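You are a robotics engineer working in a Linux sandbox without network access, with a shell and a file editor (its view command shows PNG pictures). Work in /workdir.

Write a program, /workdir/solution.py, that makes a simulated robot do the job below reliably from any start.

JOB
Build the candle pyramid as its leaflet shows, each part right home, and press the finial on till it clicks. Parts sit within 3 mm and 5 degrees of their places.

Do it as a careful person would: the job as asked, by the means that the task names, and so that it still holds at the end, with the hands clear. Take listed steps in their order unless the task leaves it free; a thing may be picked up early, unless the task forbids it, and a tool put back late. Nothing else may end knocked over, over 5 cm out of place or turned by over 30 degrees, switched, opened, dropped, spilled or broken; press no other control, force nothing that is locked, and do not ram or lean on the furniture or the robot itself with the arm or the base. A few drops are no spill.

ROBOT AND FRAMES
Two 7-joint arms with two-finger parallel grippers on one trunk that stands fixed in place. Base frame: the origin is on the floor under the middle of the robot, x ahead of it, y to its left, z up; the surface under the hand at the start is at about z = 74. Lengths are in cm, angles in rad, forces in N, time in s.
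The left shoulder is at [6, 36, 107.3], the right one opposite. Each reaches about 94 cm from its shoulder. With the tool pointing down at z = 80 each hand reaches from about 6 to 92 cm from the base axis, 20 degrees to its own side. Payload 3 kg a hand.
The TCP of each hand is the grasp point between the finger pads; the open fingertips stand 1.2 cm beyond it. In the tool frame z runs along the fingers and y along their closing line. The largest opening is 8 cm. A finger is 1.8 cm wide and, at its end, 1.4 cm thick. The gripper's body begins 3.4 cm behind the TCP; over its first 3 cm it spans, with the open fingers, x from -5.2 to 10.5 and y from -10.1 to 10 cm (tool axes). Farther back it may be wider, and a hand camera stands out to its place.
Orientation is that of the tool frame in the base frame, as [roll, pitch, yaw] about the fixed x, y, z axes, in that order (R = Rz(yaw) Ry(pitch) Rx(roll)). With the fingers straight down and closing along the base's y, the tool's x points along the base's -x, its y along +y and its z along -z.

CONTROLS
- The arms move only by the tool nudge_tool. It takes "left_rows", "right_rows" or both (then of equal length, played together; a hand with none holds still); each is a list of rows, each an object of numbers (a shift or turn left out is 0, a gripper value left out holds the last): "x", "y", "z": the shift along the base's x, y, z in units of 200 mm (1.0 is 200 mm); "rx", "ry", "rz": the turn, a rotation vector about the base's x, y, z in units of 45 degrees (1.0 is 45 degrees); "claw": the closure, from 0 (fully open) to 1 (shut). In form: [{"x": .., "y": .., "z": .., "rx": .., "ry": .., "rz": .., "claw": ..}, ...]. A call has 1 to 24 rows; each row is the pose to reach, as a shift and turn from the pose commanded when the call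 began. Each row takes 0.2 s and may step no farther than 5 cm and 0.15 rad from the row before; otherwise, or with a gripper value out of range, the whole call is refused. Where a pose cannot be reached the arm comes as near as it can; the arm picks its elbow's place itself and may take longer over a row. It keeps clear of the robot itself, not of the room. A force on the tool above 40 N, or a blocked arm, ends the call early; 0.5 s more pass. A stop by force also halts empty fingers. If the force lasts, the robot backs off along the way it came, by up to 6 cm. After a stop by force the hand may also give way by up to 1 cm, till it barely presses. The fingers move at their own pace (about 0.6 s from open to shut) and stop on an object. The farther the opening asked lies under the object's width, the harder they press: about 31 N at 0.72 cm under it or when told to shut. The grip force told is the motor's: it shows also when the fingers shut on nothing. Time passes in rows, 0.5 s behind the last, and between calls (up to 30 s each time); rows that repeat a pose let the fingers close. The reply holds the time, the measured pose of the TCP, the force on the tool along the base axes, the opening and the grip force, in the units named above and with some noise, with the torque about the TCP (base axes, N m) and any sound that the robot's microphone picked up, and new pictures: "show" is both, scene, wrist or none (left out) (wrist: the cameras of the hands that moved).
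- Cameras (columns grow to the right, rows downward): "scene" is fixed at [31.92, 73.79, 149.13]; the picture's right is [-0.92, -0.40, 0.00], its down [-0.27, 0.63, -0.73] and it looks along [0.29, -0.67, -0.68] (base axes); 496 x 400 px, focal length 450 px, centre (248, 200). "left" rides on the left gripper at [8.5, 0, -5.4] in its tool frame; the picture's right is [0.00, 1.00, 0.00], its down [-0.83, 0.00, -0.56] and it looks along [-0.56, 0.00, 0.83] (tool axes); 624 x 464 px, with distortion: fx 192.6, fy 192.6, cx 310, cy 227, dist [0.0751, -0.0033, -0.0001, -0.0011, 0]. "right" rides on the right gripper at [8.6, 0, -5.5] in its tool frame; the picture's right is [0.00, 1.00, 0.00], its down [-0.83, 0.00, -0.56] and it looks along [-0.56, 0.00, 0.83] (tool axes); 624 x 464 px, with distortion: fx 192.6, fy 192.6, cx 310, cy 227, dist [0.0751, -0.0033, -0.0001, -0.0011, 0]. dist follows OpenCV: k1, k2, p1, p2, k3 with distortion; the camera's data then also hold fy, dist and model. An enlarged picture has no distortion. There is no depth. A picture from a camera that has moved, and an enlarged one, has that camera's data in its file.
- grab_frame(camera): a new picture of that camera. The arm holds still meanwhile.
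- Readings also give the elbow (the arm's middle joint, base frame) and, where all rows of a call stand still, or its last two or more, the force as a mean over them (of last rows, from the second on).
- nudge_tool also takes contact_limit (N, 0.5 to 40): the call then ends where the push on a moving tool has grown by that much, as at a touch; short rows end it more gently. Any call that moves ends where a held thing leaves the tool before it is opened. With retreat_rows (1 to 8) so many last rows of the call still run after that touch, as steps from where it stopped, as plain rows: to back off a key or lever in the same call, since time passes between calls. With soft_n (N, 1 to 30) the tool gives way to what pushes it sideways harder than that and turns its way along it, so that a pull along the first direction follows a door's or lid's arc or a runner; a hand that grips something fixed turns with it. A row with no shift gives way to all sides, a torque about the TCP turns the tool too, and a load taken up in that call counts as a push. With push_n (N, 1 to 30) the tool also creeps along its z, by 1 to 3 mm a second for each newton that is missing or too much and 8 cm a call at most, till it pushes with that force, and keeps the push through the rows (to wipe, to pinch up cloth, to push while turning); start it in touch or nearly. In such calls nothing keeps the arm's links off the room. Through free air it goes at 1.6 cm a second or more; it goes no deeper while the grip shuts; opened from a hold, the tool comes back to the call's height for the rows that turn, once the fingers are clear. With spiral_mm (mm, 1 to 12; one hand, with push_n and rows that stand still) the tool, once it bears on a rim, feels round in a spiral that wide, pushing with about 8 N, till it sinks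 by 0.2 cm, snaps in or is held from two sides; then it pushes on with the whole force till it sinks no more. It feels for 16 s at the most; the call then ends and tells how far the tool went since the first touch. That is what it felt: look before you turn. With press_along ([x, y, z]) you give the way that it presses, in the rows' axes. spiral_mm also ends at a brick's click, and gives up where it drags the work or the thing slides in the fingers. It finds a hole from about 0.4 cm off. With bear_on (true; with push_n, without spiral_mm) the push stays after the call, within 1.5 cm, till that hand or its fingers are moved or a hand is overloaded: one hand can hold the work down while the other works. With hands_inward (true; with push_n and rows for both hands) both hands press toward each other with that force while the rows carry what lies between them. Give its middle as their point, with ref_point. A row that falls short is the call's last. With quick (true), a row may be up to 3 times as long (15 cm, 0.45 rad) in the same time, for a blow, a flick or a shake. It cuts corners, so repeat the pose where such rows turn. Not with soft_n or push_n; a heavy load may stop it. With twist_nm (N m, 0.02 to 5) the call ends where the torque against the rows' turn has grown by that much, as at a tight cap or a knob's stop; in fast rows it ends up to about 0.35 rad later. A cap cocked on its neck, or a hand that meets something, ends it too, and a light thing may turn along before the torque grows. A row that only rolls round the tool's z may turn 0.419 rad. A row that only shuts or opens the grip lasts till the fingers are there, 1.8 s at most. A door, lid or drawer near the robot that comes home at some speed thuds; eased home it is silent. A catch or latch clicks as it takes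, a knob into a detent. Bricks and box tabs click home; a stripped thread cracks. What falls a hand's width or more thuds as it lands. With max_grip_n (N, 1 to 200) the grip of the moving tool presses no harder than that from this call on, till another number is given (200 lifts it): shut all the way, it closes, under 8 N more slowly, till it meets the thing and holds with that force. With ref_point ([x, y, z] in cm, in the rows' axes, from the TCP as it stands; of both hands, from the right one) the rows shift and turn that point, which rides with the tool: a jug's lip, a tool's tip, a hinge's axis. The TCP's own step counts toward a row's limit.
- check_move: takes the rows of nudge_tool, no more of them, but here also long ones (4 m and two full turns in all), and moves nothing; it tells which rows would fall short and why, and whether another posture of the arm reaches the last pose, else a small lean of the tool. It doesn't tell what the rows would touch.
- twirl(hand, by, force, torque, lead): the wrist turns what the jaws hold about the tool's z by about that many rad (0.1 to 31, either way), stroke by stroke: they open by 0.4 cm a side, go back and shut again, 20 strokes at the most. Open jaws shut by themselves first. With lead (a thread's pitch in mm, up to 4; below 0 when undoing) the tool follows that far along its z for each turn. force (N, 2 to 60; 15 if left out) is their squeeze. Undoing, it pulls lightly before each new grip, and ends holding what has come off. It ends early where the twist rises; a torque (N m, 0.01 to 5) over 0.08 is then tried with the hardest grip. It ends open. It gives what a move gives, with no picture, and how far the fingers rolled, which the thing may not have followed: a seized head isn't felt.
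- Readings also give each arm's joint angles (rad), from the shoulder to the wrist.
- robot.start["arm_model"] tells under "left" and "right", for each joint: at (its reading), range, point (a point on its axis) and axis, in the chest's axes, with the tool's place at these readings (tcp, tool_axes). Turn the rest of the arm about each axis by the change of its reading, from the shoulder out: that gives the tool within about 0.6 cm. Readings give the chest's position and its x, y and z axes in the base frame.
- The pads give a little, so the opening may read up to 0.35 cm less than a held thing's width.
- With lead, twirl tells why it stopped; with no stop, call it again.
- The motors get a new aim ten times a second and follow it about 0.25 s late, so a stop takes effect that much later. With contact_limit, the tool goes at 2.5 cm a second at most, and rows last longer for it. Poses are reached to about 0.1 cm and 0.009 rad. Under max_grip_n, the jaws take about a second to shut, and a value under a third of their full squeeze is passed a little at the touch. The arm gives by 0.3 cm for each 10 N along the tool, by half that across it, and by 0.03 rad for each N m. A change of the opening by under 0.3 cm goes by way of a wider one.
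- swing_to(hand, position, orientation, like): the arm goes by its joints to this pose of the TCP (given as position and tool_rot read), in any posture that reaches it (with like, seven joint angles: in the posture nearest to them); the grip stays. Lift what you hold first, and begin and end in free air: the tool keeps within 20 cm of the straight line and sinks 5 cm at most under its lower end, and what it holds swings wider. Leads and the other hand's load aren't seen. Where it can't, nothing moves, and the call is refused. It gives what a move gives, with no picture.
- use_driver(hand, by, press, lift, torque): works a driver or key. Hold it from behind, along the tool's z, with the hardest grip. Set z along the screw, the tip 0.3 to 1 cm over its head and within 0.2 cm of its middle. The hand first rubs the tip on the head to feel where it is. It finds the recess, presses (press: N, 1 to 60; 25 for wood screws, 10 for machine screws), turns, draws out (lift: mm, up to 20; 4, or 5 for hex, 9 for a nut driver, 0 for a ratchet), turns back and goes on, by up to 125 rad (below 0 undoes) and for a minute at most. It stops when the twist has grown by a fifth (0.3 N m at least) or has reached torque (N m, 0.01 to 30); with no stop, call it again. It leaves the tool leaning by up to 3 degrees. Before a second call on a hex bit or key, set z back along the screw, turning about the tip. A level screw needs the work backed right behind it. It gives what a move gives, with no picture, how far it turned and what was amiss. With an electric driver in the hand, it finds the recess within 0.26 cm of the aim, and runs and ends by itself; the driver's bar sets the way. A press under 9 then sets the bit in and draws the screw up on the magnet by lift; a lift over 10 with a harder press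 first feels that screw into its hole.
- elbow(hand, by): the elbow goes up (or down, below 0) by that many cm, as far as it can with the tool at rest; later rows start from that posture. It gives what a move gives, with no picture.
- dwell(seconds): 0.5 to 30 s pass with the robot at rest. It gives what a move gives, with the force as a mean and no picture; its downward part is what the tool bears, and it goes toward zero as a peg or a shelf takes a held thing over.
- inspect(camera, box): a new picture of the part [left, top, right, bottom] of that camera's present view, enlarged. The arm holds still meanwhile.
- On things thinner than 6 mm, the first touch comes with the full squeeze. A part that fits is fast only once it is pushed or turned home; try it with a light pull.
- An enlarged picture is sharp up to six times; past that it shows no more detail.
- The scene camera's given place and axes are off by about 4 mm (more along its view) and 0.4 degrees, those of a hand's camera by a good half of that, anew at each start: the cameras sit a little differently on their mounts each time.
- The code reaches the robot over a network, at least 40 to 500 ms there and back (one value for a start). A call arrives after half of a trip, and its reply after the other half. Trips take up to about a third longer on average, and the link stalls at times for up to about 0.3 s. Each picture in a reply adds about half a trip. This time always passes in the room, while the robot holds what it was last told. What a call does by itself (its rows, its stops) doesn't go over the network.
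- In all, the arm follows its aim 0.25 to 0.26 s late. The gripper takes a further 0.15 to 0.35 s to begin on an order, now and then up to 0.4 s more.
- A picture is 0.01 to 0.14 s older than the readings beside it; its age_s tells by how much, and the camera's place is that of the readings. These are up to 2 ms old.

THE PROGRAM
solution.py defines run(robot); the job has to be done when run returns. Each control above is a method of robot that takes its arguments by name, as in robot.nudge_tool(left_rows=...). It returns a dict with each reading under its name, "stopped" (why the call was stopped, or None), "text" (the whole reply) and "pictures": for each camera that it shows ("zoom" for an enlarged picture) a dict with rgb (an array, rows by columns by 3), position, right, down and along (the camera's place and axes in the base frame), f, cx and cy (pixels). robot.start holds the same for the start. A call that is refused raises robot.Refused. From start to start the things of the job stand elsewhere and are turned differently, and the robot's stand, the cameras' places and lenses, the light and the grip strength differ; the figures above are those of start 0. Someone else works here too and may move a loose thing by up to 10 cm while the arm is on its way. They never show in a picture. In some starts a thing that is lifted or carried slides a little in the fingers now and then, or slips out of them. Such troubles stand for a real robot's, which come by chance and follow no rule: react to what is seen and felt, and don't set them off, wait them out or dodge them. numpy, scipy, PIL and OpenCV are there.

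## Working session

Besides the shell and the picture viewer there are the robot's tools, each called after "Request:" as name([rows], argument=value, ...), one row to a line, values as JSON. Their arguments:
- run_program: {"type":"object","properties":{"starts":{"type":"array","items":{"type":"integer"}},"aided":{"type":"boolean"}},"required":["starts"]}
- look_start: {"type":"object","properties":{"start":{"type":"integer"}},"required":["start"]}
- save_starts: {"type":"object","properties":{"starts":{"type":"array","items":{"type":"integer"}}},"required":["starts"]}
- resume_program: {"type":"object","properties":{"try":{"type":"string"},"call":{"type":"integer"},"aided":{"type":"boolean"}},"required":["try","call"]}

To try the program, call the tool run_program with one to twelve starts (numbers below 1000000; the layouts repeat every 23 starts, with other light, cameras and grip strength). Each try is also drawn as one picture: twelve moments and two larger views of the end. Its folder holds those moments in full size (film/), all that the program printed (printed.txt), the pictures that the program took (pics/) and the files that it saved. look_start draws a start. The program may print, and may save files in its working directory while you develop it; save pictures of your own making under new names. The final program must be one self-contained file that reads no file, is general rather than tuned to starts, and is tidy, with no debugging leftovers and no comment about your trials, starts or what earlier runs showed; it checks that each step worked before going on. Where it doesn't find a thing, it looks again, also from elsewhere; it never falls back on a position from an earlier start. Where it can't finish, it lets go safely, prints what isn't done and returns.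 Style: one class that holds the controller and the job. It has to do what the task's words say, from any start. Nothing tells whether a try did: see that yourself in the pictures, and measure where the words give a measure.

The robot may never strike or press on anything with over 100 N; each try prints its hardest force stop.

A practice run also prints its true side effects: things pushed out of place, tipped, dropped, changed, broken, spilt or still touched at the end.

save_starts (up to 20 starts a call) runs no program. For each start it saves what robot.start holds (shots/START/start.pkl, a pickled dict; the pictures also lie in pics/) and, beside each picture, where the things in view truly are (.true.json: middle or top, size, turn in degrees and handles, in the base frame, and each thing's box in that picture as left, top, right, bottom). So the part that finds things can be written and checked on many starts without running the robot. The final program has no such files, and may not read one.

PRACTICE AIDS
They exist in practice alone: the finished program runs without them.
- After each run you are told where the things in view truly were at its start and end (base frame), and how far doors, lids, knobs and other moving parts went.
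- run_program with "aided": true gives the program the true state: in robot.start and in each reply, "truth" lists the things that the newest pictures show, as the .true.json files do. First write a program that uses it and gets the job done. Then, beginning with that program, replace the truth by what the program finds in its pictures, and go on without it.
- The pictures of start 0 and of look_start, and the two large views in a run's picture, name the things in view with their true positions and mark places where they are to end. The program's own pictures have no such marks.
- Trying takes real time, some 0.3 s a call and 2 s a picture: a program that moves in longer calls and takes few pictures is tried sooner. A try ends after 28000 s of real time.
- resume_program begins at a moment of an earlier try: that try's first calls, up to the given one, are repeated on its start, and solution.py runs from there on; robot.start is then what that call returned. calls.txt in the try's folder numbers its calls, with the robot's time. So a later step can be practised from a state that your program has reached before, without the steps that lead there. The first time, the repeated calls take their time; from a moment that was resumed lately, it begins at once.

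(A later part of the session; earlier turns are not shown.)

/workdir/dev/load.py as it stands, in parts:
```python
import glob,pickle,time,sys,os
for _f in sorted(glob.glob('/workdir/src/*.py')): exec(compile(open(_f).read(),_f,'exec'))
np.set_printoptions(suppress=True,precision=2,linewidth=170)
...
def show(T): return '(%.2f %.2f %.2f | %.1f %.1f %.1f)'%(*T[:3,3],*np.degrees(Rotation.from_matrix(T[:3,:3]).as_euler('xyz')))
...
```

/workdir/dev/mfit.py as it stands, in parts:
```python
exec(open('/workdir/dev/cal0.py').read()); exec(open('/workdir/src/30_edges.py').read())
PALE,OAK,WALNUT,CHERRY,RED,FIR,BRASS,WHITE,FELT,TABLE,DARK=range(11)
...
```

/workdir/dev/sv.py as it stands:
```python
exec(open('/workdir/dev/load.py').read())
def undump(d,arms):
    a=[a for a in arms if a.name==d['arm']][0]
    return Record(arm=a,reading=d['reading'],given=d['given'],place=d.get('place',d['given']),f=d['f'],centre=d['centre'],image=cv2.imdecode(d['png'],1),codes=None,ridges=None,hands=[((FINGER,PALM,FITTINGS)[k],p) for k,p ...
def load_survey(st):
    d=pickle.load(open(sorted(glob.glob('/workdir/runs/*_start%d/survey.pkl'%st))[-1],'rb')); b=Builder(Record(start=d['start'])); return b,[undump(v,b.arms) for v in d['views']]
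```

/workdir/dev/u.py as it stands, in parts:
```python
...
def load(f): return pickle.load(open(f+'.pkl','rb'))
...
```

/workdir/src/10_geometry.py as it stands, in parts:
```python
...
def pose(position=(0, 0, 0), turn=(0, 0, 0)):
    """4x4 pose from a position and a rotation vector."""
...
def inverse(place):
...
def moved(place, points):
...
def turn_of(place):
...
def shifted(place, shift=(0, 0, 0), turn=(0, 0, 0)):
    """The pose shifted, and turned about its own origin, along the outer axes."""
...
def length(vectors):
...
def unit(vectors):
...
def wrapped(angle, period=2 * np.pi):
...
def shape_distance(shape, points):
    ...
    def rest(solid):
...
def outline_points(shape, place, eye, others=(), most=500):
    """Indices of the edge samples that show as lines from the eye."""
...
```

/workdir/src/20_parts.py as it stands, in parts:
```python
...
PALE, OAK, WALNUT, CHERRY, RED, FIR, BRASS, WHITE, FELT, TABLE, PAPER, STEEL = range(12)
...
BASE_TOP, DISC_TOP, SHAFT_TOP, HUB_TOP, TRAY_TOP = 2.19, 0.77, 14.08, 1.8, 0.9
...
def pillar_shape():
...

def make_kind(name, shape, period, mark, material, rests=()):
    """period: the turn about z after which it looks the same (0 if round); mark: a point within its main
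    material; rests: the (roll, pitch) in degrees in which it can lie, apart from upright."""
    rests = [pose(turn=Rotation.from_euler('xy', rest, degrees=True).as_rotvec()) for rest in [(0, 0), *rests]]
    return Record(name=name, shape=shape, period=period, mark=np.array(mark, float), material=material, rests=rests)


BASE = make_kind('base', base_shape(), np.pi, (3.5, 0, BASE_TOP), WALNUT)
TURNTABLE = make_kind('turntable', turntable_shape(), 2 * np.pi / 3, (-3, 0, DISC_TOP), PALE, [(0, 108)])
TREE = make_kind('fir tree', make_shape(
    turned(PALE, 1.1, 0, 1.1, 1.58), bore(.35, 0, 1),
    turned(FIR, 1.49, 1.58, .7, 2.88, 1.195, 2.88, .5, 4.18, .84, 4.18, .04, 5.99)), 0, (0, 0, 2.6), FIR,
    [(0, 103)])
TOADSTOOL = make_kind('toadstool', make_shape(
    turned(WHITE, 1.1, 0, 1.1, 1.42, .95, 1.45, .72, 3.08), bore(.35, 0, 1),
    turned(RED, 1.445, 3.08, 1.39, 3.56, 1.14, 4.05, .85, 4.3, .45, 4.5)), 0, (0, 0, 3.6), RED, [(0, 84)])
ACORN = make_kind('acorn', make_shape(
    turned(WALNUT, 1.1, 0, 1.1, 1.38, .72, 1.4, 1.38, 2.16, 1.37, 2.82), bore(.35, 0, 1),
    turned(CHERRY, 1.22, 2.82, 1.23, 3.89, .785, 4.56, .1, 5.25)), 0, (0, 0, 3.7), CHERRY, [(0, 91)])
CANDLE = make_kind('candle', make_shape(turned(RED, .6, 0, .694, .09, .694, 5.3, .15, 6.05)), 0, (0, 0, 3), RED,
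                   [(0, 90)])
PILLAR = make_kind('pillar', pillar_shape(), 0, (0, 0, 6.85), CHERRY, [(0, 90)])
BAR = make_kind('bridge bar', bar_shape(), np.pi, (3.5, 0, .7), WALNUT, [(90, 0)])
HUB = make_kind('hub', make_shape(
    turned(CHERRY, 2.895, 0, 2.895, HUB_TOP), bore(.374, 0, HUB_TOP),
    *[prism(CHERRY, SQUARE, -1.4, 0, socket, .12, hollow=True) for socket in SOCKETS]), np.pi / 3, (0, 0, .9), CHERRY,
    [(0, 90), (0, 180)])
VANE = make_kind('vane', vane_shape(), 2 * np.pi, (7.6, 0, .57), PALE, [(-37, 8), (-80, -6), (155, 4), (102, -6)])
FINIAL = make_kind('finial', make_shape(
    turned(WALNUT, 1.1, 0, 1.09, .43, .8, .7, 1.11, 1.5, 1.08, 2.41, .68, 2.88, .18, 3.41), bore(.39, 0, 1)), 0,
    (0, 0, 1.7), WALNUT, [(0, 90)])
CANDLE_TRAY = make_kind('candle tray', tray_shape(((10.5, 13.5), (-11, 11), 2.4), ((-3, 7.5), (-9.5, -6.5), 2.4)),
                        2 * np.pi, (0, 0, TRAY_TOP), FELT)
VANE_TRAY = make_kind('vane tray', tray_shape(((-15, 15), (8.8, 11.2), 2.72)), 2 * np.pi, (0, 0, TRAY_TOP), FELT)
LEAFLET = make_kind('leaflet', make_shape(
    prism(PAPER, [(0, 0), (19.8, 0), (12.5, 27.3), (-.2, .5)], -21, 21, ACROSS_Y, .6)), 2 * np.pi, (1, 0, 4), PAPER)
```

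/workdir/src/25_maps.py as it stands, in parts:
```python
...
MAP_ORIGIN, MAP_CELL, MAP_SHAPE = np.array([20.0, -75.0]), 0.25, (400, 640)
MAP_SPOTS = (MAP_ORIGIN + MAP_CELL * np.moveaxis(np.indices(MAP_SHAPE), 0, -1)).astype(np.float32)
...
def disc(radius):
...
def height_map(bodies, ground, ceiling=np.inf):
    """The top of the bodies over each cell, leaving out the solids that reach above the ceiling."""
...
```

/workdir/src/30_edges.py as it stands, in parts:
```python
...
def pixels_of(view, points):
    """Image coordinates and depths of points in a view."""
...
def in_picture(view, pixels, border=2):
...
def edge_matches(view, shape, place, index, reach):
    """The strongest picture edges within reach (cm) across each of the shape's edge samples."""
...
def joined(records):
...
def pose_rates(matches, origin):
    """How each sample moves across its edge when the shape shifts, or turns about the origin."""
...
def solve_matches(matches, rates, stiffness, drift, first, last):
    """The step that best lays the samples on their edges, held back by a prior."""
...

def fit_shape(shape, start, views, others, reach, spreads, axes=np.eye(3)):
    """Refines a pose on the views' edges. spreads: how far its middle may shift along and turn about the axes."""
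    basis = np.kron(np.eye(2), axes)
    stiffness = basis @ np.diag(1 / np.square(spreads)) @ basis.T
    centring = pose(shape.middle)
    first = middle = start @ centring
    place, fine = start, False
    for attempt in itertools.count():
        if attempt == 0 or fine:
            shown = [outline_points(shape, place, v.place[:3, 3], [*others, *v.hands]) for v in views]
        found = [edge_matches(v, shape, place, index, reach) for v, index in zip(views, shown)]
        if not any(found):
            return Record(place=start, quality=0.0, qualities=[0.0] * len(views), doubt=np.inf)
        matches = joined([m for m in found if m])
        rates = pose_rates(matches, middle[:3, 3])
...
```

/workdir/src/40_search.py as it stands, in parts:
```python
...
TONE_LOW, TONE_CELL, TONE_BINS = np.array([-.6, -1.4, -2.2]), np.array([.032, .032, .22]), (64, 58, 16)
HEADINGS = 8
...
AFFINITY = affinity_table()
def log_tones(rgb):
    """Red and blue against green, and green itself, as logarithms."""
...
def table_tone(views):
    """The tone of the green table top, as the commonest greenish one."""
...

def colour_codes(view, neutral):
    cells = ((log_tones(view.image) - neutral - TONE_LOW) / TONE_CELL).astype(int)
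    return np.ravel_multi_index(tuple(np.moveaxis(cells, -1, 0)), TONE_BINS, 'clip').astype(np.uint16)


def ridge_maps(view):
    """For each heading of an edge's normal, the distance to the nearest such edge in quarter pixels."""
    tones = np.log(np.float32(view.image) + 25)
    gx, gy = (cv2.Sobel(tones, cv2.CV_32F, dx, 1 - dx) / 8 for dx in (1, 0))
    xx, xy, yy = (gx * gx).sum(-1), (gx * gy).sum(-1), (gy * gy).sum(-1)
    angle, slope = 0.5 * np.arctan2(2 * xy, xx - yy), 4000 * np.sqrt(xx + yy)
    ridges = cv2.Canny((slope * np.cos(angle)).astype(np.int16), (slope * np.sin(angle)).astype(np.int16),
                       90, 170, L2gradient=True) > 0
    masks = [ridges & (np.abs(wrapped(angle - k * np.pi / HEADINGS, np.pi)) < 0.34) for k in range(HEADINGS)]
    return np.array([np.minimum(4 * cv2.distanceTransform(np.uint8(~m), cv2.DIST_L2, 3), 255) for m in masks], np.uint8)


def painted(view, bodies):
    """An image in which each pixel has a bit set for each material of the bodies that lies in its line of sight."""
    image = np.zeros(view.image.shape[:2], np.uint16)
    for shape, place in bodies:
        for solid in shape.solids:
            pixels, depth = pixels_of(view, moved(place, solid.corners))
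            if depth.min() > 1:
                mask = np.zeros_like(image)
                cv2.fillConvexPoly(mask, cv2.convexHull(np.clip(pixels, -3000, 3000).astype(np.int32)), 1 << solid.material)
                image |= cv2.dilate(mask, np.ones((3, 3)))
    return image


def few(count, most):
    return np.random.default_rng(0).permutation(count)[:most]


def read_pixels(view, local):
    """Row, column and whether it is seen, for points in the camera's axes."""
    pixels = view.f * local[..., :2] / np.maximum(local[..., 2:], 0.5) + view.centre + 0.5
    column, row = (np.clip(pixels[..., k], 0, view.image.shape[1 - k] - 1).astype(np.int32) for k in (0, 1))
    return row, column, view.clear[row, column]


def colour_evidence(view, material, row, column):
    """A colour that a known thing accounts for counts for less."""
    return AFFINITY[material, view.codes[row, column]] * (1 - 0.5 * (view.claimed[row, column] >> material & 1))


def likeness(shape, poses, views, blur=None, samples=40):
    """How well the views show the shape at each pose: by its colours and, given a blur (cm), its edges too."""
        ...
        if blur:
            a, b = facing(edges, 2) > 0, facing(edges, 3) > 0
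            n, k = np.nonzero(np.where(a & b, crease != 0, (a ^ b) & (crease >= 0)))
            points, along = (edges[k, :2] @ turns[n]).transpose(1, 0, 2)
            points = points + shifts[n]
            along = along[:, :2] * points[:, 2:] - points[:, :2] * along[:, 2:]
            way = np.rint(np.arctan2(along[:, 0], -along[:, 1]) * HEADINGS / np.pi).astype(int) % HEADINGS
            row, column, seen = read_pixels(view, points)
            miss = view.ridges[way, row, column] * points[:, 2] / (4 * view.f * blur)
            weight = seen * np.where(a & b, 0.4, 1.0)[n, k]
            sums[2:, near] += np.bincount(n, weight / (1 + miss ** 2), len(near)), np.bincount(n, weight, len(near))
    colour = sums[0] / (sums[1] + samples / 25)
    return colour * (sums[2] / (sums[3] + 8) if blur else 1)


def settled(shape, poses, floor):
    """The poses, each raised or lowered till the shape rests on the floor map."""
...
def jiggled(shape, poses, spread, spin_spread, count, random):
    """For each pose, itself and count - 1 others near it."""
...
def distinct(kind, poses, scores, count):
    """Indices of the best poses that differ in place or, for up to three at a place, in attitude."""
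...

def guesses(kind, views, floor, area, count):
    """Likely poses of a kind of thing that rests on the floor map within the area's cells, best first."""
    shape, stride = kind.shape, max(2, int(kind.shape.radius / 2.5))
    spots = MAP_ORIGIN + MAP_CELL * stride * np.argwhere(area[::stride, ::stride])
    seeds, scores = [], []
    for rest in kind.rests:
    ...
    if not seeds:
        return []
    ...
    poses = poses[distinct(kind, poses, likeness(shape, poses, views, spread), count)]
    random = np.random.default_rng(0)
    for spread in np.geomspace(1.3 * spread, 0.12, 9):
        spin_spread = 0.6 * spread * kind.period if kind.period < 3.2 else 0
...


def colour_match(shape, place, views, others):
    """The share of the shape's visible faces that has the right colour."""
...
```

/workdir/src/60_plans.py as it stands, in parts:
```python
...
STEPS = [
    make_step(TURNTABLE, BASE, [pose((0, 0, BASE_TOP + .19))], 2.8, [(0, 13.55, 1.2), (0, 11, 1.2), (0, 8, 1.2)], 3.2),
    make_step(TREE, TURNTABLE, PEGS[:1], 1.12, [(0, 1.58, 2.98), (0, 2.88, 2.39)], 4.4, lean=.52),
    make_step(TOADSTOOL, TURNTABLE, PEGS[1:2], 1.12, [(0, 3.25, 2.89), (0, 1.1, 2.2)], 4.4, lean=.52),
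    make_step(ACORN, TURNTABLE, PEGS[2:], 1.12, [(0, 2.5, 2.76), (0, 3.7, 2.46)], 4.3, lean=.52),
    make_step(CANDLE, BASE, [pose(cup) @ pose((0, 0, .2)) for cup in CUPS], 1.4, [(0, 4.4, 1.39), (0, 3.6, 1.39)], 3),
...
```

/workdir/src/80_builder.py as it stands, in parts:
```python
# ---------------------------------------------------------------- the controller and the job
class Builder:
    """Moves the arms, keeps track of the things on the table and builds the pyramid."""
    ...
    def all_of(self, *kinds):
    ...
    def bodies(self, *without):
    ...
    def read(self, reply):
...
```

View /tmp/a.png

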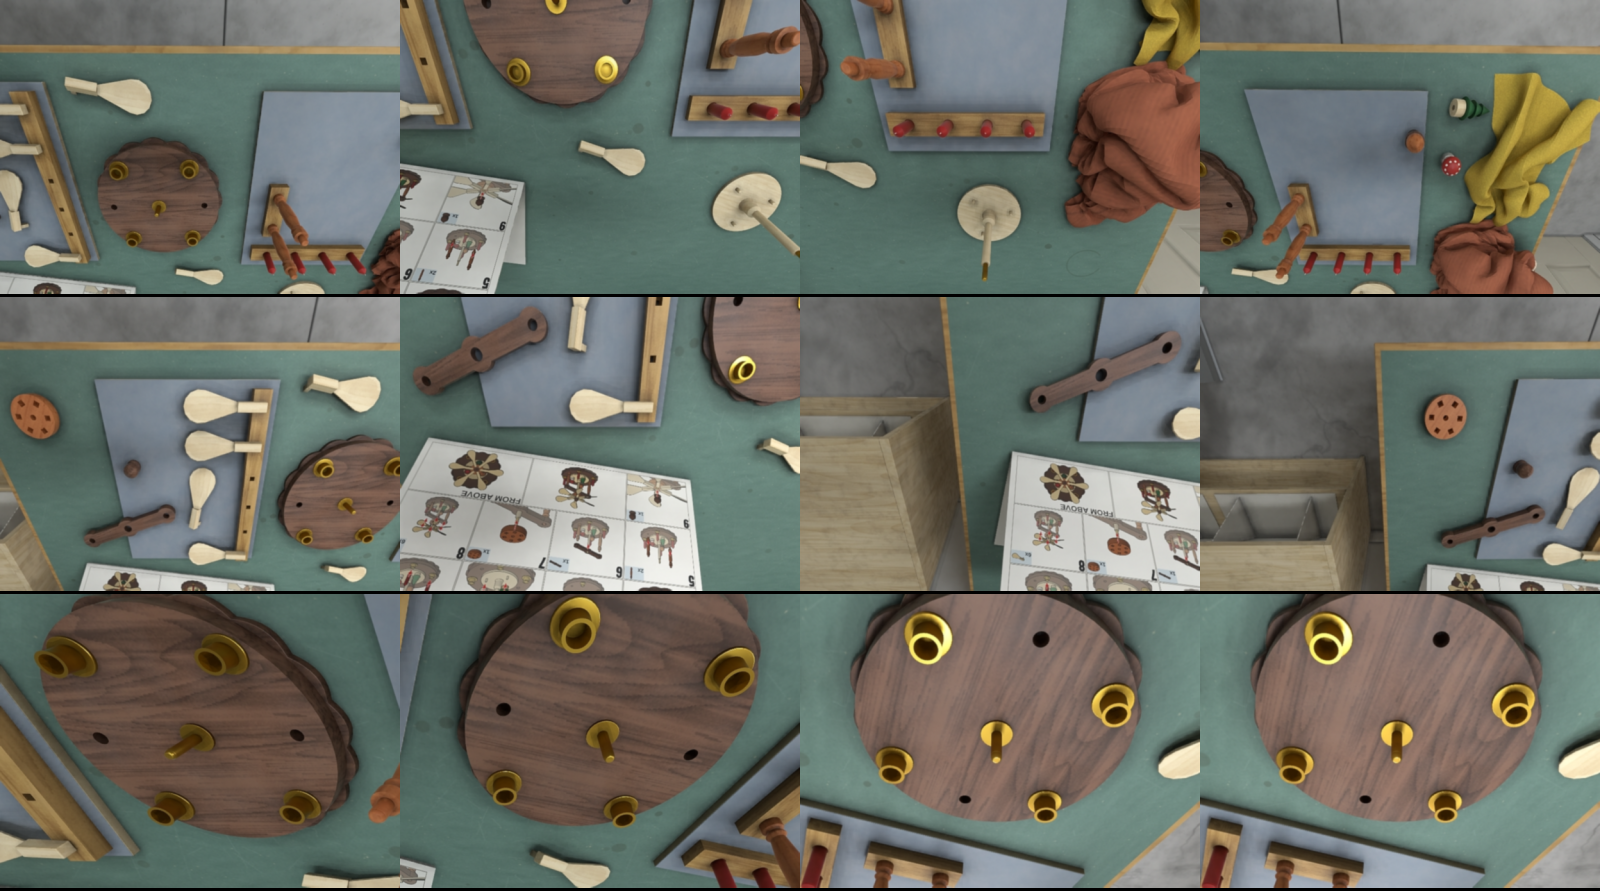

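View /tmp/b.png

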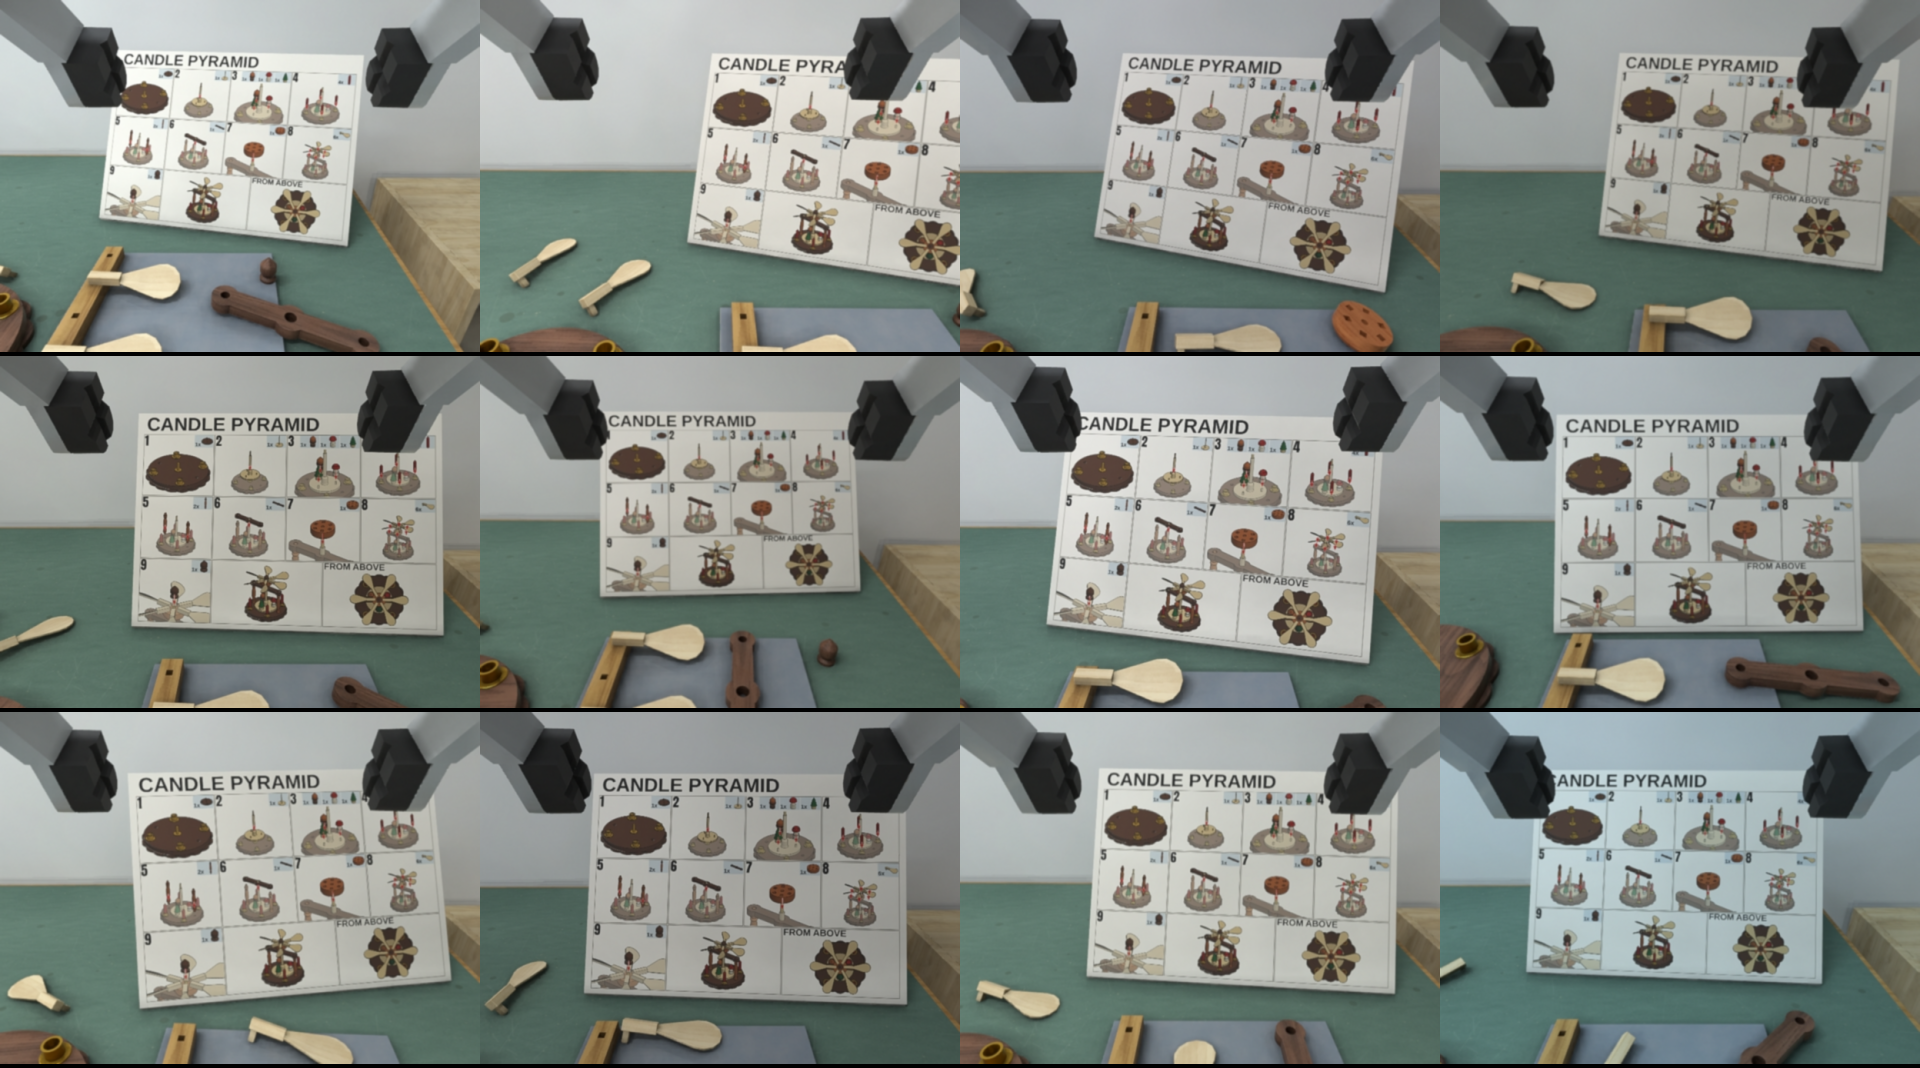

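```bash
cd /workdir && python - <<'E'
s=open('src/40_search.py').read()
old=s[s.index("def colour_codes"):s.index("def ridge_maps")]
s=s.replace(old,'''def colour_codes(view):
    if view.codes is None:
        cells = ((log_tones(view.image) - view.arm.tone - TONE_LOW) / TONE_CELL).astype(np.int32)
        view.codes = np.ravel_multi_index(tuple(np.moveaxis(cells, -1, 0)), TONE_BINS, 'clip').astype(np.uint16)
    return view.codes


''')
old=s[s.index("def ridge_maps"):s.index("def painted")]
s=s.replace(old,'''def ridge_maps(view):
    """For each heading of an edge's normal, the distance to the nearest such edge in quarter pixels."""
    if view.ridges is None:
        tones = np.log(np.float32(view.image) + 25)
        gx, gy = (cv2.Sobel(tones, cv2.CV_32F, dx, 1 - dx) / 8 for dx in (1, 0))
        xx, xy, yy = (gx * gx).sum(-1), (gx * gy).sum(-1), (gy * gy).sum(-1)
        angle, slope = 0.5 * np.arctan2(2 * xy, xx - yy), 4000 * np.sqrt(xx + yy)
        ridges = cv2.Canny(np.int16(slope * np.cos(angle)), np.int16(slope * np.sin(angle)), 90, 170, L2gradient=True)
        masks = [(ridges == 0) | (np.abs(wrapped(angle - k * np.pi / HEADINGS, np.pi)) > 0.34) for k in range(HEADINGS)]
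        view.ridges = np.uint8([np.minimum(4 * cv2.distanceTransform(np.uint8(m), cv2.DIST_L2, 3), 255) for m in masks])
    return view.ridges


''')
old=s[s.index("def painted"):s.index("def few")]
s=s.replace(old,'''def painted(view, bodies):
    """An image in which each pixel has a bit set for each material of the bodies that lies in its line of sight."""
    layers = {}
    for shape, place in bodies:
        for solid in shape.solids:
            pixels, depth = pixels_of(view, moved(place, solid.corners))
            if np.sum(depth > 1) > 2:
                hull = cv2.convexHull(np.int32(np.clip(pixels[depth > 1], -3000, 3000)))
                layer = layers.setdefault(solid.material, np.zeros(view.image.shape[:2], np.uint8))
                cv2.fillConvexPoly(layer, hull, 1)
    return sum((np.uint16(cv2.dilate(layer, np.ones((3, 3)))) << material for material, layer in layers.items()),
               np.zeros(view.image.shape[:2], np.uint16))


def mark_known(views, bodies):
    """Notes in the views which pixels the known bodies claim, and which are clear of the hands."""
    for view in views:
        view.claimed = painted(view, [*bodies, *view.hands])
        view.clear = view.claimed >> STEEL == 0
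        view.clear[[0, -1]] = view.clear[:, [0, -1]] = False


''')
s=s.replace("view.codes[row, column]","colour_codes(view)[row, column]").replace("view.ridges[way","ridge_maps(view)[way")
old=s[s.index("    random = np.random.default_rng(0)\n"):s.index("def colour_match")]
s=s.replace(old,'''    return polished(kind, poses, views, 1.3 * spread, floor)[:count]


''')
s=s.replace('''def guesses(kind''','''def polished(kind, poses, views, spread, floor=None):
    """The poses after a random search near each, on the floor map if there is one; the best first."""
    random = np.random.default_rng(0)
    for spread in np.geomspace(spread, 0.12, 9):
        poses = jiggled(kind.shape, poses, spread, 0.6 * spread * kind.period * (kind.period < 3.2), 28, random)
        poses = poses if floor is None else settled(kind.shape, poses, floor)
        scores = likeness(kind.shape, poses, views, max(spread, 0.18), 70).reshape(-1, 28)
        poses = poses[28 * np.arange(len(scores)) + scores.argmax(1)]
    return [poses[i] for i in distinct(kind, poses, scores.max(1), len(poses))]


def guesses(kind''')
s=s.rstrip('\n')+'''


def judged_fit(shape, start, views, others, spreads, about=None, reach=0.5):
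    """A fit in the views that show the shape best, with a score from its edges and its colours."""
    points = moved(start, shape.hull[few(len(shape.hull), 12)])
    worth = [np.mean(in_picture(v, pixels) * v.f / depth) for v in views for pixels, depth in [pixels_of(v, points)]]
    views = [views[k] for k in np.argsort(worth)[::-1][:5] if worth[k] > 0]
    fit = fit_shape(shape, start, views, others, reach, spreads, about)
    fit.score = fit.quality * colour_match(shape, fit.place, views, others)
    return fit


def shares(views, points, *materials):
    """For each material, the share of the views that show it at the points."""
    sums = np.zeros((len(materials) + 1, *points.shape[:-1]), np.float32)
    for view in views:
        row, column, seen = read_pixels(view, moved(np.float32(inverse(view.place)), points))
        codes = colour_codes(view)[row, column]
        sums += [seen * (AFFINITY[material, codes] > 0.7) for material in materials] + [seen]
    return sums[:-1] / np.maximum(sums[-1], 1)


def map_points(height):
    return np.dstack([MAP_SPOTS, np.full(MAP_SHAPE, height, np.float32)])


def patches(mask, radius, least):
    """The cells, as (column, row), of each patch of a mask that is that wide and has that many cells."""
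    _, labels, stats, _ = cv2.connectedComponentsWithStats(cv2.morphologyEx(np.uint8(mask), cv2.MORPH_OPEN, disc(radius)))
    return [cv2.findNonZero(np.uint8(labels == k)) for k in 1 + np.flatnonzero(stats[1:, cv2.CC_STAT_AREA] >= least)]


def table_cells(views, ground):
    """The cells within the outline of the green table top."""
    green = patches(shares(views, map_points(ground), TABLE)[0] > 0.45, 0.75, 500)
    if not green:
        raise RuntimeError('the table is not in sight')
    return cv2.fillConvexPoly(np.zeros(MAP_SHAPE, np.uint8), cv2.convexHull(np.vstack(green)), 1) > 0


def tray_guesses(kind, views, ground, table):
    """Poses of a tray on the patches of felt, the best first."""
    poses = []
    for cells in patches(table & (shares(views, map_points(ground + TRAY_TOP), FELT)[0] > 0.3), 0.5, 3000):
        corners = MAP_ORIGIN + MAP_CELL * cv2.boxPoints(cv2.minAreaRect(cells))[:, ::-1]
        for k in range(4):
            x, y = corners[k - 1] - corners[k], corners[k - 3] - corners[k]
            for along, across in (x, y), (y, x):
                middle = corners[k] + 16 * unit(along) + 12.5 * unit(across)
                poses += [pose((*middle, ground), (0, 0, np.arctan2(*way[::-1]))) for way in (along, -along)]
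    if not poses:
        return []
    scores = likeness(kind.key, np.array(poses), views, samples=200) * likeness(kind.shape, np.array(poses), views, 0.5)
    return [poses[k] for k in np.argsort(-scores)[:3]]


def clutter_map(views, ground, table):
    """The heights of the things on the table that nothing known accounts for, carved by the sight of bare table."""
    cells = np.argwhere(cv2.erode(np.uint8(table), disc(2))[::2, ::2]) * 2
    heights = np.full(MAP_SHAPE, ground, np.float32)
    for height in ground + np.arange(0.6, 12):
        points = np.c_[MAP_SPOTS[tuple(cells.T)], np.full(len(cells), height)]
        bare, strange = np.zeros((2, len(cells)), int)
        for view in views:
            row, column, seen = read_pixels(view, moved(inverse(view.place), points))
            plain = AFFINITY[[[TABLE], [FELT]], colour_codes(view)[row, column]].max(0) > 0.5
            bare += seen & plain
            strange += seen * ~plain * np.where(view.claimed[row, column] & ~np.uint16(1 << FELT), -1, 2)
        cells = cells[(bare == 0) & (strange > 0)]
        heights[tuple(cells.T)] = height + 0.7
    return cv2.morphologyEx(cv2.dilate(heights, np.ones((2, 2))), cv2.MORPH_OPEN, np.ones((5, 5)))


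'''
open('src/40_search.py','w').write(s)

s=open('src/30_edges.py').read()
old=s[s.index("def fit_shape"):s.index("    place, fine = start, False")]
s=s.replace(old,'''def fit_shape(shape, start, views, others, reach, spreads, about=None):
    """Refines a pose on the views' edges. spreads: how far it may shift along and turn about the axes of a
    pose, by default those of the base frame through its middle."""
    first = middle = pose(moved(start, shape.middle)) if about is None else about
    basis, centring = np.kron(np.eye(2), first[:3, :3]), inverse(start) @ first
    stiffness = basis @ np.diag(1 / np.square(spreads)) @ basis.T
''')
s=s.rstrip('\n')+'''


def calibrate(arms, views, base):
    """Finds from the base's edges how the cameras sit on the hands and how the arms lie to each other; updates
    the arms and the views, and returns the base's pose."""
    stiffness = np.diag(1 / np.square([2, 2, .2, .003, .003, .1, *[.25, .25, .5, .005, .005, .005] * 2, .06, .06, .06]))
    total = np.r_[np.zeros(6), np.ravel([(a.correction[:3, 3], turn_of(a.correction)) for a in arms]), arms[1].shift]
    for reach in 1, .7, .5, .3, .2, .12, .1:
        found, rates = [], []
        for view in views:
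            eye, k = view.place[:3, 3], view.arm is arms[1]
            matches = edge_matches(view, BASE.shape, base, outline_points(BASE.shape, base, eye, view.hands), reach)
            if matches:
                camera = -pose_rates(matches, eye) @ np.kron(np.eye(2), view.place[:3, :3])
                rates.append(np.c_[pose_rates(matches, base[:3, 3]), camera * (1 - k), camera * k, -matches.normals * k])
                found.append(matches)
        step, _ = solve_matches(joined(found), np.vstack(rates), stiffness, total, reach / 2, max(reach / 6, 0.015))
        total, base = total + step, shifted(base, step[:3], step[3:6])
        arms[0].correction, arms[1].correction = (pose(*values) for values in total[6:18].reshape(2, 2, 3))
        arms[1].shift = total[18:]
        for view in views:
            view.place = shifted(view.given @ view.arm.correction, view.arm.shift)
    for arm in arms:
        own = [view for view in views if view.arm is arm]
        rates = np.vstack([np.c_[view.reading[:3, :3], np.eye(3)] for view in own] + [0.1 * np.eye(6)[3:]])
        offsets = np.ravel([view.given[:3, 3] - view.reading[:3, 3] for view in own] + [np.zeros(3)])
        arm.bias = np.linalg.lstsq(rates, offsets, rcond=None)[0][3:]
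    return base


'''
open('src/30_edges.py','w').write(s)

s=open('src/20_parts.py').read()
s=s.replace('''def make_kind(name, shape, period, mark, material, rests=()):
    """period: the turn about z after which it looks the same (0 if round); mark: a point within its main
    material; rests: the (roll, pitch) in degrees in which it can lie, apart from upright."""
    rests = [pose(turn=Rotation.from_euler('xy', rest, degrees=True).as_rotvec()) for rest in [(0, 0), *rests]]
    return Record(name=name, shape=shape, period=period, mark=np.array(mark, float), material=material, rests=rests)
''','''def make_kind(name, shape, period, mark, material, rests=(), count=1):
    """period: the turn about z after which it looks the same (0 if round); mark: a point within its main
    material; rests: the (roll, pitch) in degrees in which it can lie, apart from upright."""
    rests = [pose(turn=Rotation.from_euler('xy', rest, degrees=True).as_rotvec()) for rest in [(0, 0), *rests]]
    return Record(name=name, shape=shape, period=period, mark=np.array(mark, float), material=material, rests=rests,
                  count=count, key=None, tray=None, slots=[], carrier=None)


def detail(shape, inside):
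    """The part of a shape whose points pass a test."""
    edges, faces = inside(shape.edges[:, 0]), inside(shape.faces[:, 0])
    return Record(edges=shape.edges[edges], crease=shape.crease[edges], faces=shape.faces[faces],
                  materials=shape.materials[faces], middle=shape.middle, radius=shape.radius)
''')
s=s.replace('''                   [(0, 90)])
PILLAR = make_kind('pillar', pillar_shape(), 0, (0, 0, 6.85), CHERRY, [(0, 90)])''','''                   [(0, 90)], 4)
PILLAR = make_kind('pillar', pillar_shape(), 0, (0, 0, 6.85), CHERRY, [(0, 90)], 2)''')
s=s.replace("(155, 4), (102, -6)])","(155, 4), (102, -6)], 6)")
s=s.rstrip('\n')+'''

# What tells how a thing is turned, and where the racks hold parts.
TURNTABLE.key = detail(TURNTABLE.shape, lambda p: (np.abs(length(p[:, :2]) - 4) < .4) & (p[:, 2] > DISC_TOP / 2))
HUB.key = detail(HUB.shape, lambda p: (np.abs(length(p[:, :2]) - 2) < .6) & (p[:, 2] > HUB_TOP / 2))
for tray in CANDLE_TRAY, VANE_TRAY:
    tray.key = detail(tray.shape, lambda p: p[:, 2] > TRAY_TOP + .3)
CANDLE.tray, CANDLE.slots = CANDLE_TRAY, [pose((12, 5.5 * k - 8.25, 1.05)) for k in range(4)]
PILLAR.tray, PILLAR.slots = CANDLE_TRAY, [pose((x, -8, 1.05)) for x in (-.45, 5.55)]
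VANE.tray = VANE_TRAY
VANE.slots = [pose((5.2 * k - 13, 10, 2.74), (0, 0, -np.pi / 2)) @ pose(turn=(0, .05, 0)) for k in range(6)]


'''
open('src/20_parts.py','w').write(s)
E
cat > src/82_survey.py <<'E'

    # ------------------------------------------------------------ surveying the table
    def floor(self, ceiling=3.3):
        """The height map of the low things on which others may rest."""
        low = [(t.kind.shape, t.place) for t in self.all_of(BASE, CANDLE_TRAY, VANE_TRAY, TURNTABLE)]
        return cv2.erode(height_map(low, self.ground, self.ground + ceiling), disc(0.3))

    def adopt(self, kind, starts, views):
        """Takes the starts that fit the views well as things of that kind, as many as are missing."""
        spreads = FLAT if kind.shape.radius > 10.5 else LOOSE
        fits = [judged_fit(kind.shape, start, views, self.bodies(), spreads, reach=0.4 + 0.03 * kind.shape.radius)
                for start in starts]
        for fit in sorted(fits, key=lambda f: -f.score):
            points = moved(fit.place, kind.shape.faces[few(len(kind.shape.faces), 60), 0])
            shared = max([np.mean(shape_distance(shape, moved(inverse(place), points)) < 0.35)
                          for shape, place in self.bodies() if shape is kind.shape or shape.radius < 10], default=0)
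            if fit.score > FOUND and shared < 0.4 and self.missing(kind):
                self.things.append(Record(kind=kind, place=fit.place, seat=None))

    def missing(self, kind):
        return kind.count - len(self.all_of(kind))

    def search(self, kind, views, area):
        """Looks for the missing things of a kind: in their rack first, then all over the area."""
        self.adopt(kind, [tray.place @ slot for tray in self.all_of(kind.tray) for slot in kind.slots], views)
        if self.missing(kind):
            mark_known(views, self.bodies())
            count = self.missing(kind)
            if kind.material == FELT:
                starts = tray_guesses(kind, views, self.ground, self.table)
            else:
                starts = guesses(kind, views, self.floor(), area, 9 + 3 * count)[:2 + 2 * count]
            self.adopt(kind, starts, views)

    def take_stock(self, views):
        """Finds the things that are missing in the views, and maps whatever else lies on the table."""
        for kind in VANE_TRAY, CANDLE_TRAY, LEAFLET, TURNTABLE:
            if self.missing(kind):
                self.search(kind, views, self.table)
        mark_known(views, self.bodies())
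        heaps = cv2.morphologyEx(np.uint8(clutter_map(views, self.ground, self.table) > self.ground), cv2.MORPH_OPEN,
                                 disc(4.5))
        area = cv2.dilate(np.uint8(self.table), np.ones((41, 41))) > heaps
        for kind in CANDLE, PILLAR, BAR, VANE, HUB, TREE, TOADSTOOL, ACORN, FINIAL:
            if self.missing(kind):
                self.search(kind, views, area)
        mark_known(views, self.bodies())
        self.clutter = clutter_map(views, self.ground, self.table)
E
python - <<'E'
s=open('/workdir/src/80_builder.py').read()
s=s.replace('''class Builder:''','''# How far a fit may shift (cm) and turn (rad) a thing.
FLAT, LOOSE = (1, 1, .05, .003, .003, .1), (.5, .5, .2, .1, .1, .2)
FOUND = 0.3     # the least score of a fit that counts


class Builder:''')
open('/workdir/src/80_builder.py','w').write(s)
s=open('/workdir/dev/load.py').read()
s=s.replace("for _f in sorted(glob.glob('/workdir/src/*.py')): exec(compile(open(_f).read(),_f,'exec'))","_src=''.join(open(_f).read() for _f in sorted(glob.glob('/workdir/src/*.py'))); _f='/tmp/all_%d.py'%(hash(_src)%1); open(_f,'w').write(_src); exec(compile(_src,_f,'exec'))")
open('/workdir/dev/load.py','w').write(s)
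E
cat > dev/t_stock.py <<'E'
exec(open('/workdir/dev/sv.py').read())
_jf=judged_fit; LOG=[]
def judged_fit(shape,*a,**k):
    f=_jf(shape,*a,**k); LOG.append((shape,f)); return f
def stock(st,verbose=True):
    b,vs=load_survey(st); near=vs[8:12]; vs=vs[:8]; t=time.process_time(); LOG.clear()
    for a in b.arms: a.tone=table_tone([v for v in vs if v.arm is a])
    mark_known(vs,[]); b.table=table_cells(vs,74); b.search(BASE,vs,b.table); base=b.things[0]
    base.place=calibrate(b.arms,vs,base.place); c0=[np.r_[a.correction[:3,3],100*turn_of(a.correction)] for a in b.arms]
    b.take_stock(vs); t=time.process_time()-t
    o=[]
    for k in [BASE,VANE_TRAY,CANDLE_TRAY,LEAFLET]+STEPS:
        mine=[f for s,f in LOG if s is k.shape]; th=b.all_of(k)
        got=[f.score for f in mine if any(f.place is x.place for x in th)] or [max([f.score for f in mine],default=0)]
        false=[f.score for f in mine if all(length(moved(f.place,k.shape.middle)-moved(x.place,k.shape.middle))>1.5 for x in th)]
        o.append('%s%s %d/%d'%('!!!!' if b.missing(k) else '',k.name[:4],100*min(got),100*max(false,default=0)))
    print(st,'%.1fs'%t,*o,sep='|')
    if verbose:
        for v in near: v.place=shifted(v.given@v.arm.correction,v.arm.shift)
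        B=calibrate(b.arms,vs+near,base.place)
        for a,c in zip(b.arms,c0): print('   ',c,np.r_[a.correction[:3,3],100*turn_of(a.correction)],a.shift,a.bias)
        print('   ',show(base.place),show(B),np.array(fit_shape(BASE.shape,B,vs+near,[],.1,FLAT).qualities))
    return b,vs
def top(b):
    h=b.heights(); im=cv2.applyColorMap(np.uint8(np.clip(np.sqrt((h-74).clip(0))*55,0,255)),cv2.COLORMAP_VIRIDIS); im[~b.table]//=2; im[b.clutter>74.3,2]=255
    return im[60:380][::-1,::-1]
if __name__=='__main__':
    ims=[]
    for st in map(int,sys.argv[2:]):
        b,vs=stock(st,sys.argv[1]=='v'); ims.append(top(b)); pickle.dump(dict(things=[(t.kind.name,t.place) for t in b.things],clutter=b.clutter,table=b.table),open('/workdir/dev/lay%d.pkl'%(st%23),'wb'))
    while len(ims)%3: ims.append(ims[0]*0)
    cv2.imwrite('/tmp/a.png',np.vstack([np.hstack(ims[i:i+3]) for i in range(0,len(ims),3)]))
E
export OMP_NUM_THREADS=1; python dev/t_stock.py v 12 13 14 15 16 17 18 19 20 21 22 23
```

```text
12|12.5s|base 48/10|vane 49/20|cand 53/0|leaf 35/15|turn 66/12|fir  60/0|toad 48/0|acor 53/33|cand 43/0|pill 58/0|brid 67/15|hub 67/47|vane 76/1|fini 59/0
    [-0.09  0.05 -0.16 -0.39 -0.02 -0.21] [-0.01  0.06 -0.33 -0.46  0.08 -0.22] [0. 0. 0.] [0.05 0.05 0.11]
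    [ 0.09 -0.   -0.23  0.36 -0.19  0.19] [ 0.13  0.07 -0.45  0.34 -0.15  0.08] [ 0.01  0.04 -0.02] [-0.01  0.01  0.05]
    (72.92 12.89 73.86 | -0.2 -0.2 0.0) (72.86 13.04 74.02 | -0.0 -0.1 0.0) [0.73 0.7  0.67 0.68 0.73 0.65 0.   0.   0.69 0.73 0.74 0.71]
13|11.1s|base 49/8|vane 63/25|cand 55/0|leaf 34/19|turn 64/10|fir  55/11|toad 47/0|acor 52/20|cand 37/0|pill 54/0|brid 73/16|hub 71/38|vane 74/30|fini 60/41
    [0.08 0.04 0.09 0.11 0.12 0.19] [ 0.25  0.17  0.36  0.37 -0.09  0.06] [0. 0. 0.] [ 0.1  -0.09  0.05]
    [-0.08 -0.01 -0.26  0.32  0.44 -0.17] [ 0.01 -0.05 -0.22  0.03  0.46 -0.06] [ 0.03 -0.03 -0.01] [ 0.02 -0.01  0.01]
    (65.38 -3.79 74.21 | 0.9 -0.1 89.2) (65.57 -3.69 74.11 | 0.2 -0.0 89.3) [0.69 0.69 0.   0.   0.71 0.69 0.   0.61 0.7  0.75 0.69 0.7 ]
14|11.4s|base 56/14|vane 52/24|cand 57/0|leaf 54/26|turn 67/14|fir  33/20|toad 40/0|acor 63/27|cand 57/0|pill 62/0|brid 73/35|hub 65/29|vane 72/17|fini 55/23
    [ 0.07  0.04  0.02 -0.2   0.13  0.01] [ 0.15  0.    0.2  -0.27  0.08 -0.04] [0. 0. 0.] [ 0.03 -0.08 -0.06]
    [-0.07 -0.02 -0.18 -0.19  0.06  0.05] [ 0.08  0.09 -0.05 -0.03  0.15 -0.01] [-0.01 -0.08  0.01] [ 0.02 -0.02  0.03]
    (65.96 4.84 74.11 | -0.5 -0.3 90.0) (66.01 4.93 74.04 | -0.1 -0.1 90.0) [0.65 0.68 0.   0.6  0.73 0.66 0.   0.   0.7  0.71 0.73 0.71]
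15|11.1s|base 43/8|vane 50/26|cand 51/0|leaf 60/35|turn 62/13|fir  55/0|toad 51/0|acor 49/22|cand 45/0|pill 50/0|brid 71/26|hub 86/38|vane 74/25|fini 46/0
    [ 0.08  0.08  0.12 -0.27 -0.21  0.26] [-0.02  0.17  0.34 -0.4  -0.05  0.12] [0. 0. 0.] [0.05 0.08 0.02]
    [-0.08 -0.03 -0.4   0.13 -0.06 -0.07] [-0.19  0.06 -0.29 -0.01 -0.15  0.08] [0.03 0.05 0.01] [-0.02 -0.01  0.  ]
    (65.74 0.05 74.13 | 0.7 0.3 89.9) (66.03 0.01 74.01 | 0.2 0.1 90.0) [0.65 0.66 0.   0.45 0.69 0.65 0.   0.55 0.69 0.72 0.69 0.69]
16|10.6s|base 46/7|vane 47/30|cand 62/0|leaf 48/45|turn 58/20|fir  50/0|toad 41/0|acor 51/25|cand 57/0|pill 56/0|brid 67/15|hub 59/28|vane 74/17|fini 55/17
    [-0.02  0.04  0.14  0.04 -0.01 -0.02] [-0.04 -0.08  0.36 -0.22 -0.12  0.02] [0. 0. 0.] [0.05 0.   0.03]
    [ 0.02  0.04 -0.61 -0.13 -0.29  0.18] [-0.06  0.   -0.32  0.18  0.06  0.41] [ 0.04 -0.01 -0.  ] [0.01 0.01 0.08]
    (64.35 6.29 74.27 | -1.4 -1.2 -7.0) (64.39 6.34 74.15 | -1.1 -0.9 -7.0) [0.57 0.56 0.   0.57 0.68 0.6  0.   0.   0.53 0.58 0.6  0.59]
17|11.5s|base 52/15|vane 42/26|cand 59/0|leaf 57/16|turn 62/17|fir  51/15|toad 47/21|acor 51/29|cand 55/0|pill 61/0|brid 70/8|hub 74/34|vane 77/14|fini 56/19
    [-0.13 -0.06 -0.08 -0.14 -0.28 -0.24] [ 0.06 -0.15 -0.3  -0.23 -0.27 -0.26] [0. 0. 0.] [0.03 0.19 0.01]
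    [ 0.13  0.09 -0.08 -0.43  0.14 -0.28] [ 0.24  0.04 -0.37 -0.39  0.16 -0.24] [ 0.03  0.09 -0.01] [ 0.03 -0.03  0.19]
    (70.43 9.99 73.90 | 0.0 0.3 91.6) (70.26 10.22 74.06 | 0.0 0.1 91.7) [0.7  0.72 0.64 0.69 0.73 0.63 0.   0.   0.7  0.72 0.71 0.73]
18|11.2s|base 53/12|vane 42/0|cand 61/0|leaf 49/20|turn 59/23|fir  72/32|toad 49/24|acor 52/27|cand 56/0|pill 57/0|!!!!brid 25/25|hub 76/38|vane 65/11|fini 59/29
    [-0.07  0.04 -0.25  0.31 -0.18 -0.39] [ 0.26  0.23 -0.08  0.64 -0.09 -0.36] [0. 0. 0.] [-0.11 -0.   -0.01]
    [ 0.07 -0.01  0.07  0.41 -0.15  0.11] [0.26 0.   0.15 0.09 0.21 0.35] [-0.09 -0.02  0.01] [ 0.02 -0.06  0.  ]
    (64.86 8.80 74.23 | -1.6 -0.3 -88.7) (65.04 9.21 74.16 | -0.8 -0.2 -88.6) [0.67 0.68 0.49 0.66 0.74 0.42 0.   0.   0.69 0.73 0.63 0.64]
19|11.4s|base 53/18|vane 52/23|cand 49/0|leaf 52/38|turn 67/10|fir  37/0|toad 44/18|acor 52/30|cand 59/0|pill 62/0|brid 70/26|hub 72/32|vane 76/21|fini 52/26
    [ 0.06 -0.02 -0.21 -0.4   0.2  -0.14] [ 0.26  0.11 -0.08 -0.38  0.15 -0.1 ] [0. 0. 0.] [ 0.03  0.1  -0.02]
    [-0.07  0.05 -0.04 -0.29 -0.18 -0.11] [-0.05  0.15  0.06 -0.17  0.05  0.  ] [ 0.05  0.07 -0.03] [-0.02 -0.04  0.28]
    (75.75 11.32 74.03 | -0.2 -0.2 2.2) (75.90 11.52 74.01 | -0.0 -0.0 2.1) [0.73 0.73 0.65 0.67 0.69 0.66 0.   0.   0.72 0.75 0.74 0.71]
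20|11.7s|base 49/12|vane 47/31|cand 61/0|leaf 33/29|turn 54/22|fir  50/0|toad 41/0|acor 48/26|cand 50/0|pill 52/0|brid 71/17|hub 72/21|vane 75/16|fini 56/2
    [-0.    0.05  0.04 -0.24  0.29 -0.25] [ 0.21 -0.02  0.09 -0.29  0.03 -0.2 ] [0. 0. 0.] [-0.1  -0.1  -0.06]
    [-0.   -0.03 -0.19 -0.05 -0.25  0.25] [ 0.1   0.08 -0.16  0.1   0.06  0.39] [-0.1  -0.11 -0.  ] [ 0.03 -0.05  0.  ]
    (67.09 3.43 74.03 | 0.1 0.0 95.5) (67.04 3.57 74.08 | 0.1 -0.0 95.5) [0.58 0.63 0.   0.58 0.74 0.67 0.   0.   0.65 0.66 0.74 0.67]
21|12.6s|base 60/14|vane 53/27|cand 61/0|leaf 57/21|turn 60/18|fir  58/7|toad 45/0|acor 49/31|cand 51/0|pill 59/0|brid 70/9|hub 72/35|vane 76/23|fini 59/12
    [ 0.01 -0.07  0.11 -0.14 -0.22 -0.44] [ 0.03  0.03  0.17 -0.18 -0.36 -0.51] [0. 0. 0.] [-0.17  0.02  0.08]
    [-0.01  0.03  0.08 -0.3   0.09 -0.06] [-0.03  0.08  0.16 -0.5   0.12  0.08] [-0.03  0.01  0.01] [-0.02 -0.05 -0.02]
    (64.81 10.69 73.99 | 0.0 -0.0 89.0) (64.94 10.66 74.08 | 0.0 -0.1 89.0) [0.67 0.73 0.54 0.66 0.73 0.6  0.   0.   0.67 0.75 0.73 0.73]
22|11.6s|base 62/14|vane 56/25|cand 57/0|leaf 57/31|turn 69/16|fir  67/17|toad 54/0|acor 49/33|cand 56/0|pill 61/0|brid 68/14|hub 59/34|vane 76/21|fini 60/20
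    [-0.    0.03  0.06  0.19 -0.04 -0.06] [-0.02 -0.05 -0.12  0.2  -0.13 -0.17] [0. 0. 0.] [-0.13 -0.08 -0.1 ]
    [ 0.   -0.01 -0.17 -0.14 -0.06 -0.14] [ 0.03 -0.04 -0.29 -0.21  0.01 -0.14] [-0.09 -0.01 -0.01] [-0.02 -0.07  0.05]
    (66.78 5.23 73.88 | -0.0 -0.1 91.9) (66.59 5.20 74.06 | -0.0 -0.1 92.0) [0.69 0.66 0.   0.56 0.72 0.63 0.   0.   0.72 0.72 0.73 0.69]
23|12.2s|base 50/11|vane 62/20|cand 53/0|leaf 51/34|turn 66/18|fir  59/0|toad 42/22|acor 53/31|cand 42/0|pill 59/0|brid 68/13|hub 75/33|vane 67/3|fini 55/24
    [ 0.09 -0.11  0.12 -0.42  0.17  0.15] [ 0.23 -0.2   0.27 -0.36  0.13  0.29] [0. 0. 0.] [ 0.12 -0.03 -0.03]
    [-0.1   0.14 -0.28 -0.41 -0.18  0.09] [ 0.02  0.17 -0.   -0.07  0.08  0.08] [-0.   -0.03  0.  ] [ 0.   -0.01  0.01]
    (66.00 9.87 74.19 | 0.5 -0.3 -89.9) (65.96 10.03 74.04 | 0.1 0.0 -90.0) [0.65 0.71 0.5  0.62 0.71 0.53 0.   0.   0.67 0.74 0.72 0.73]
```

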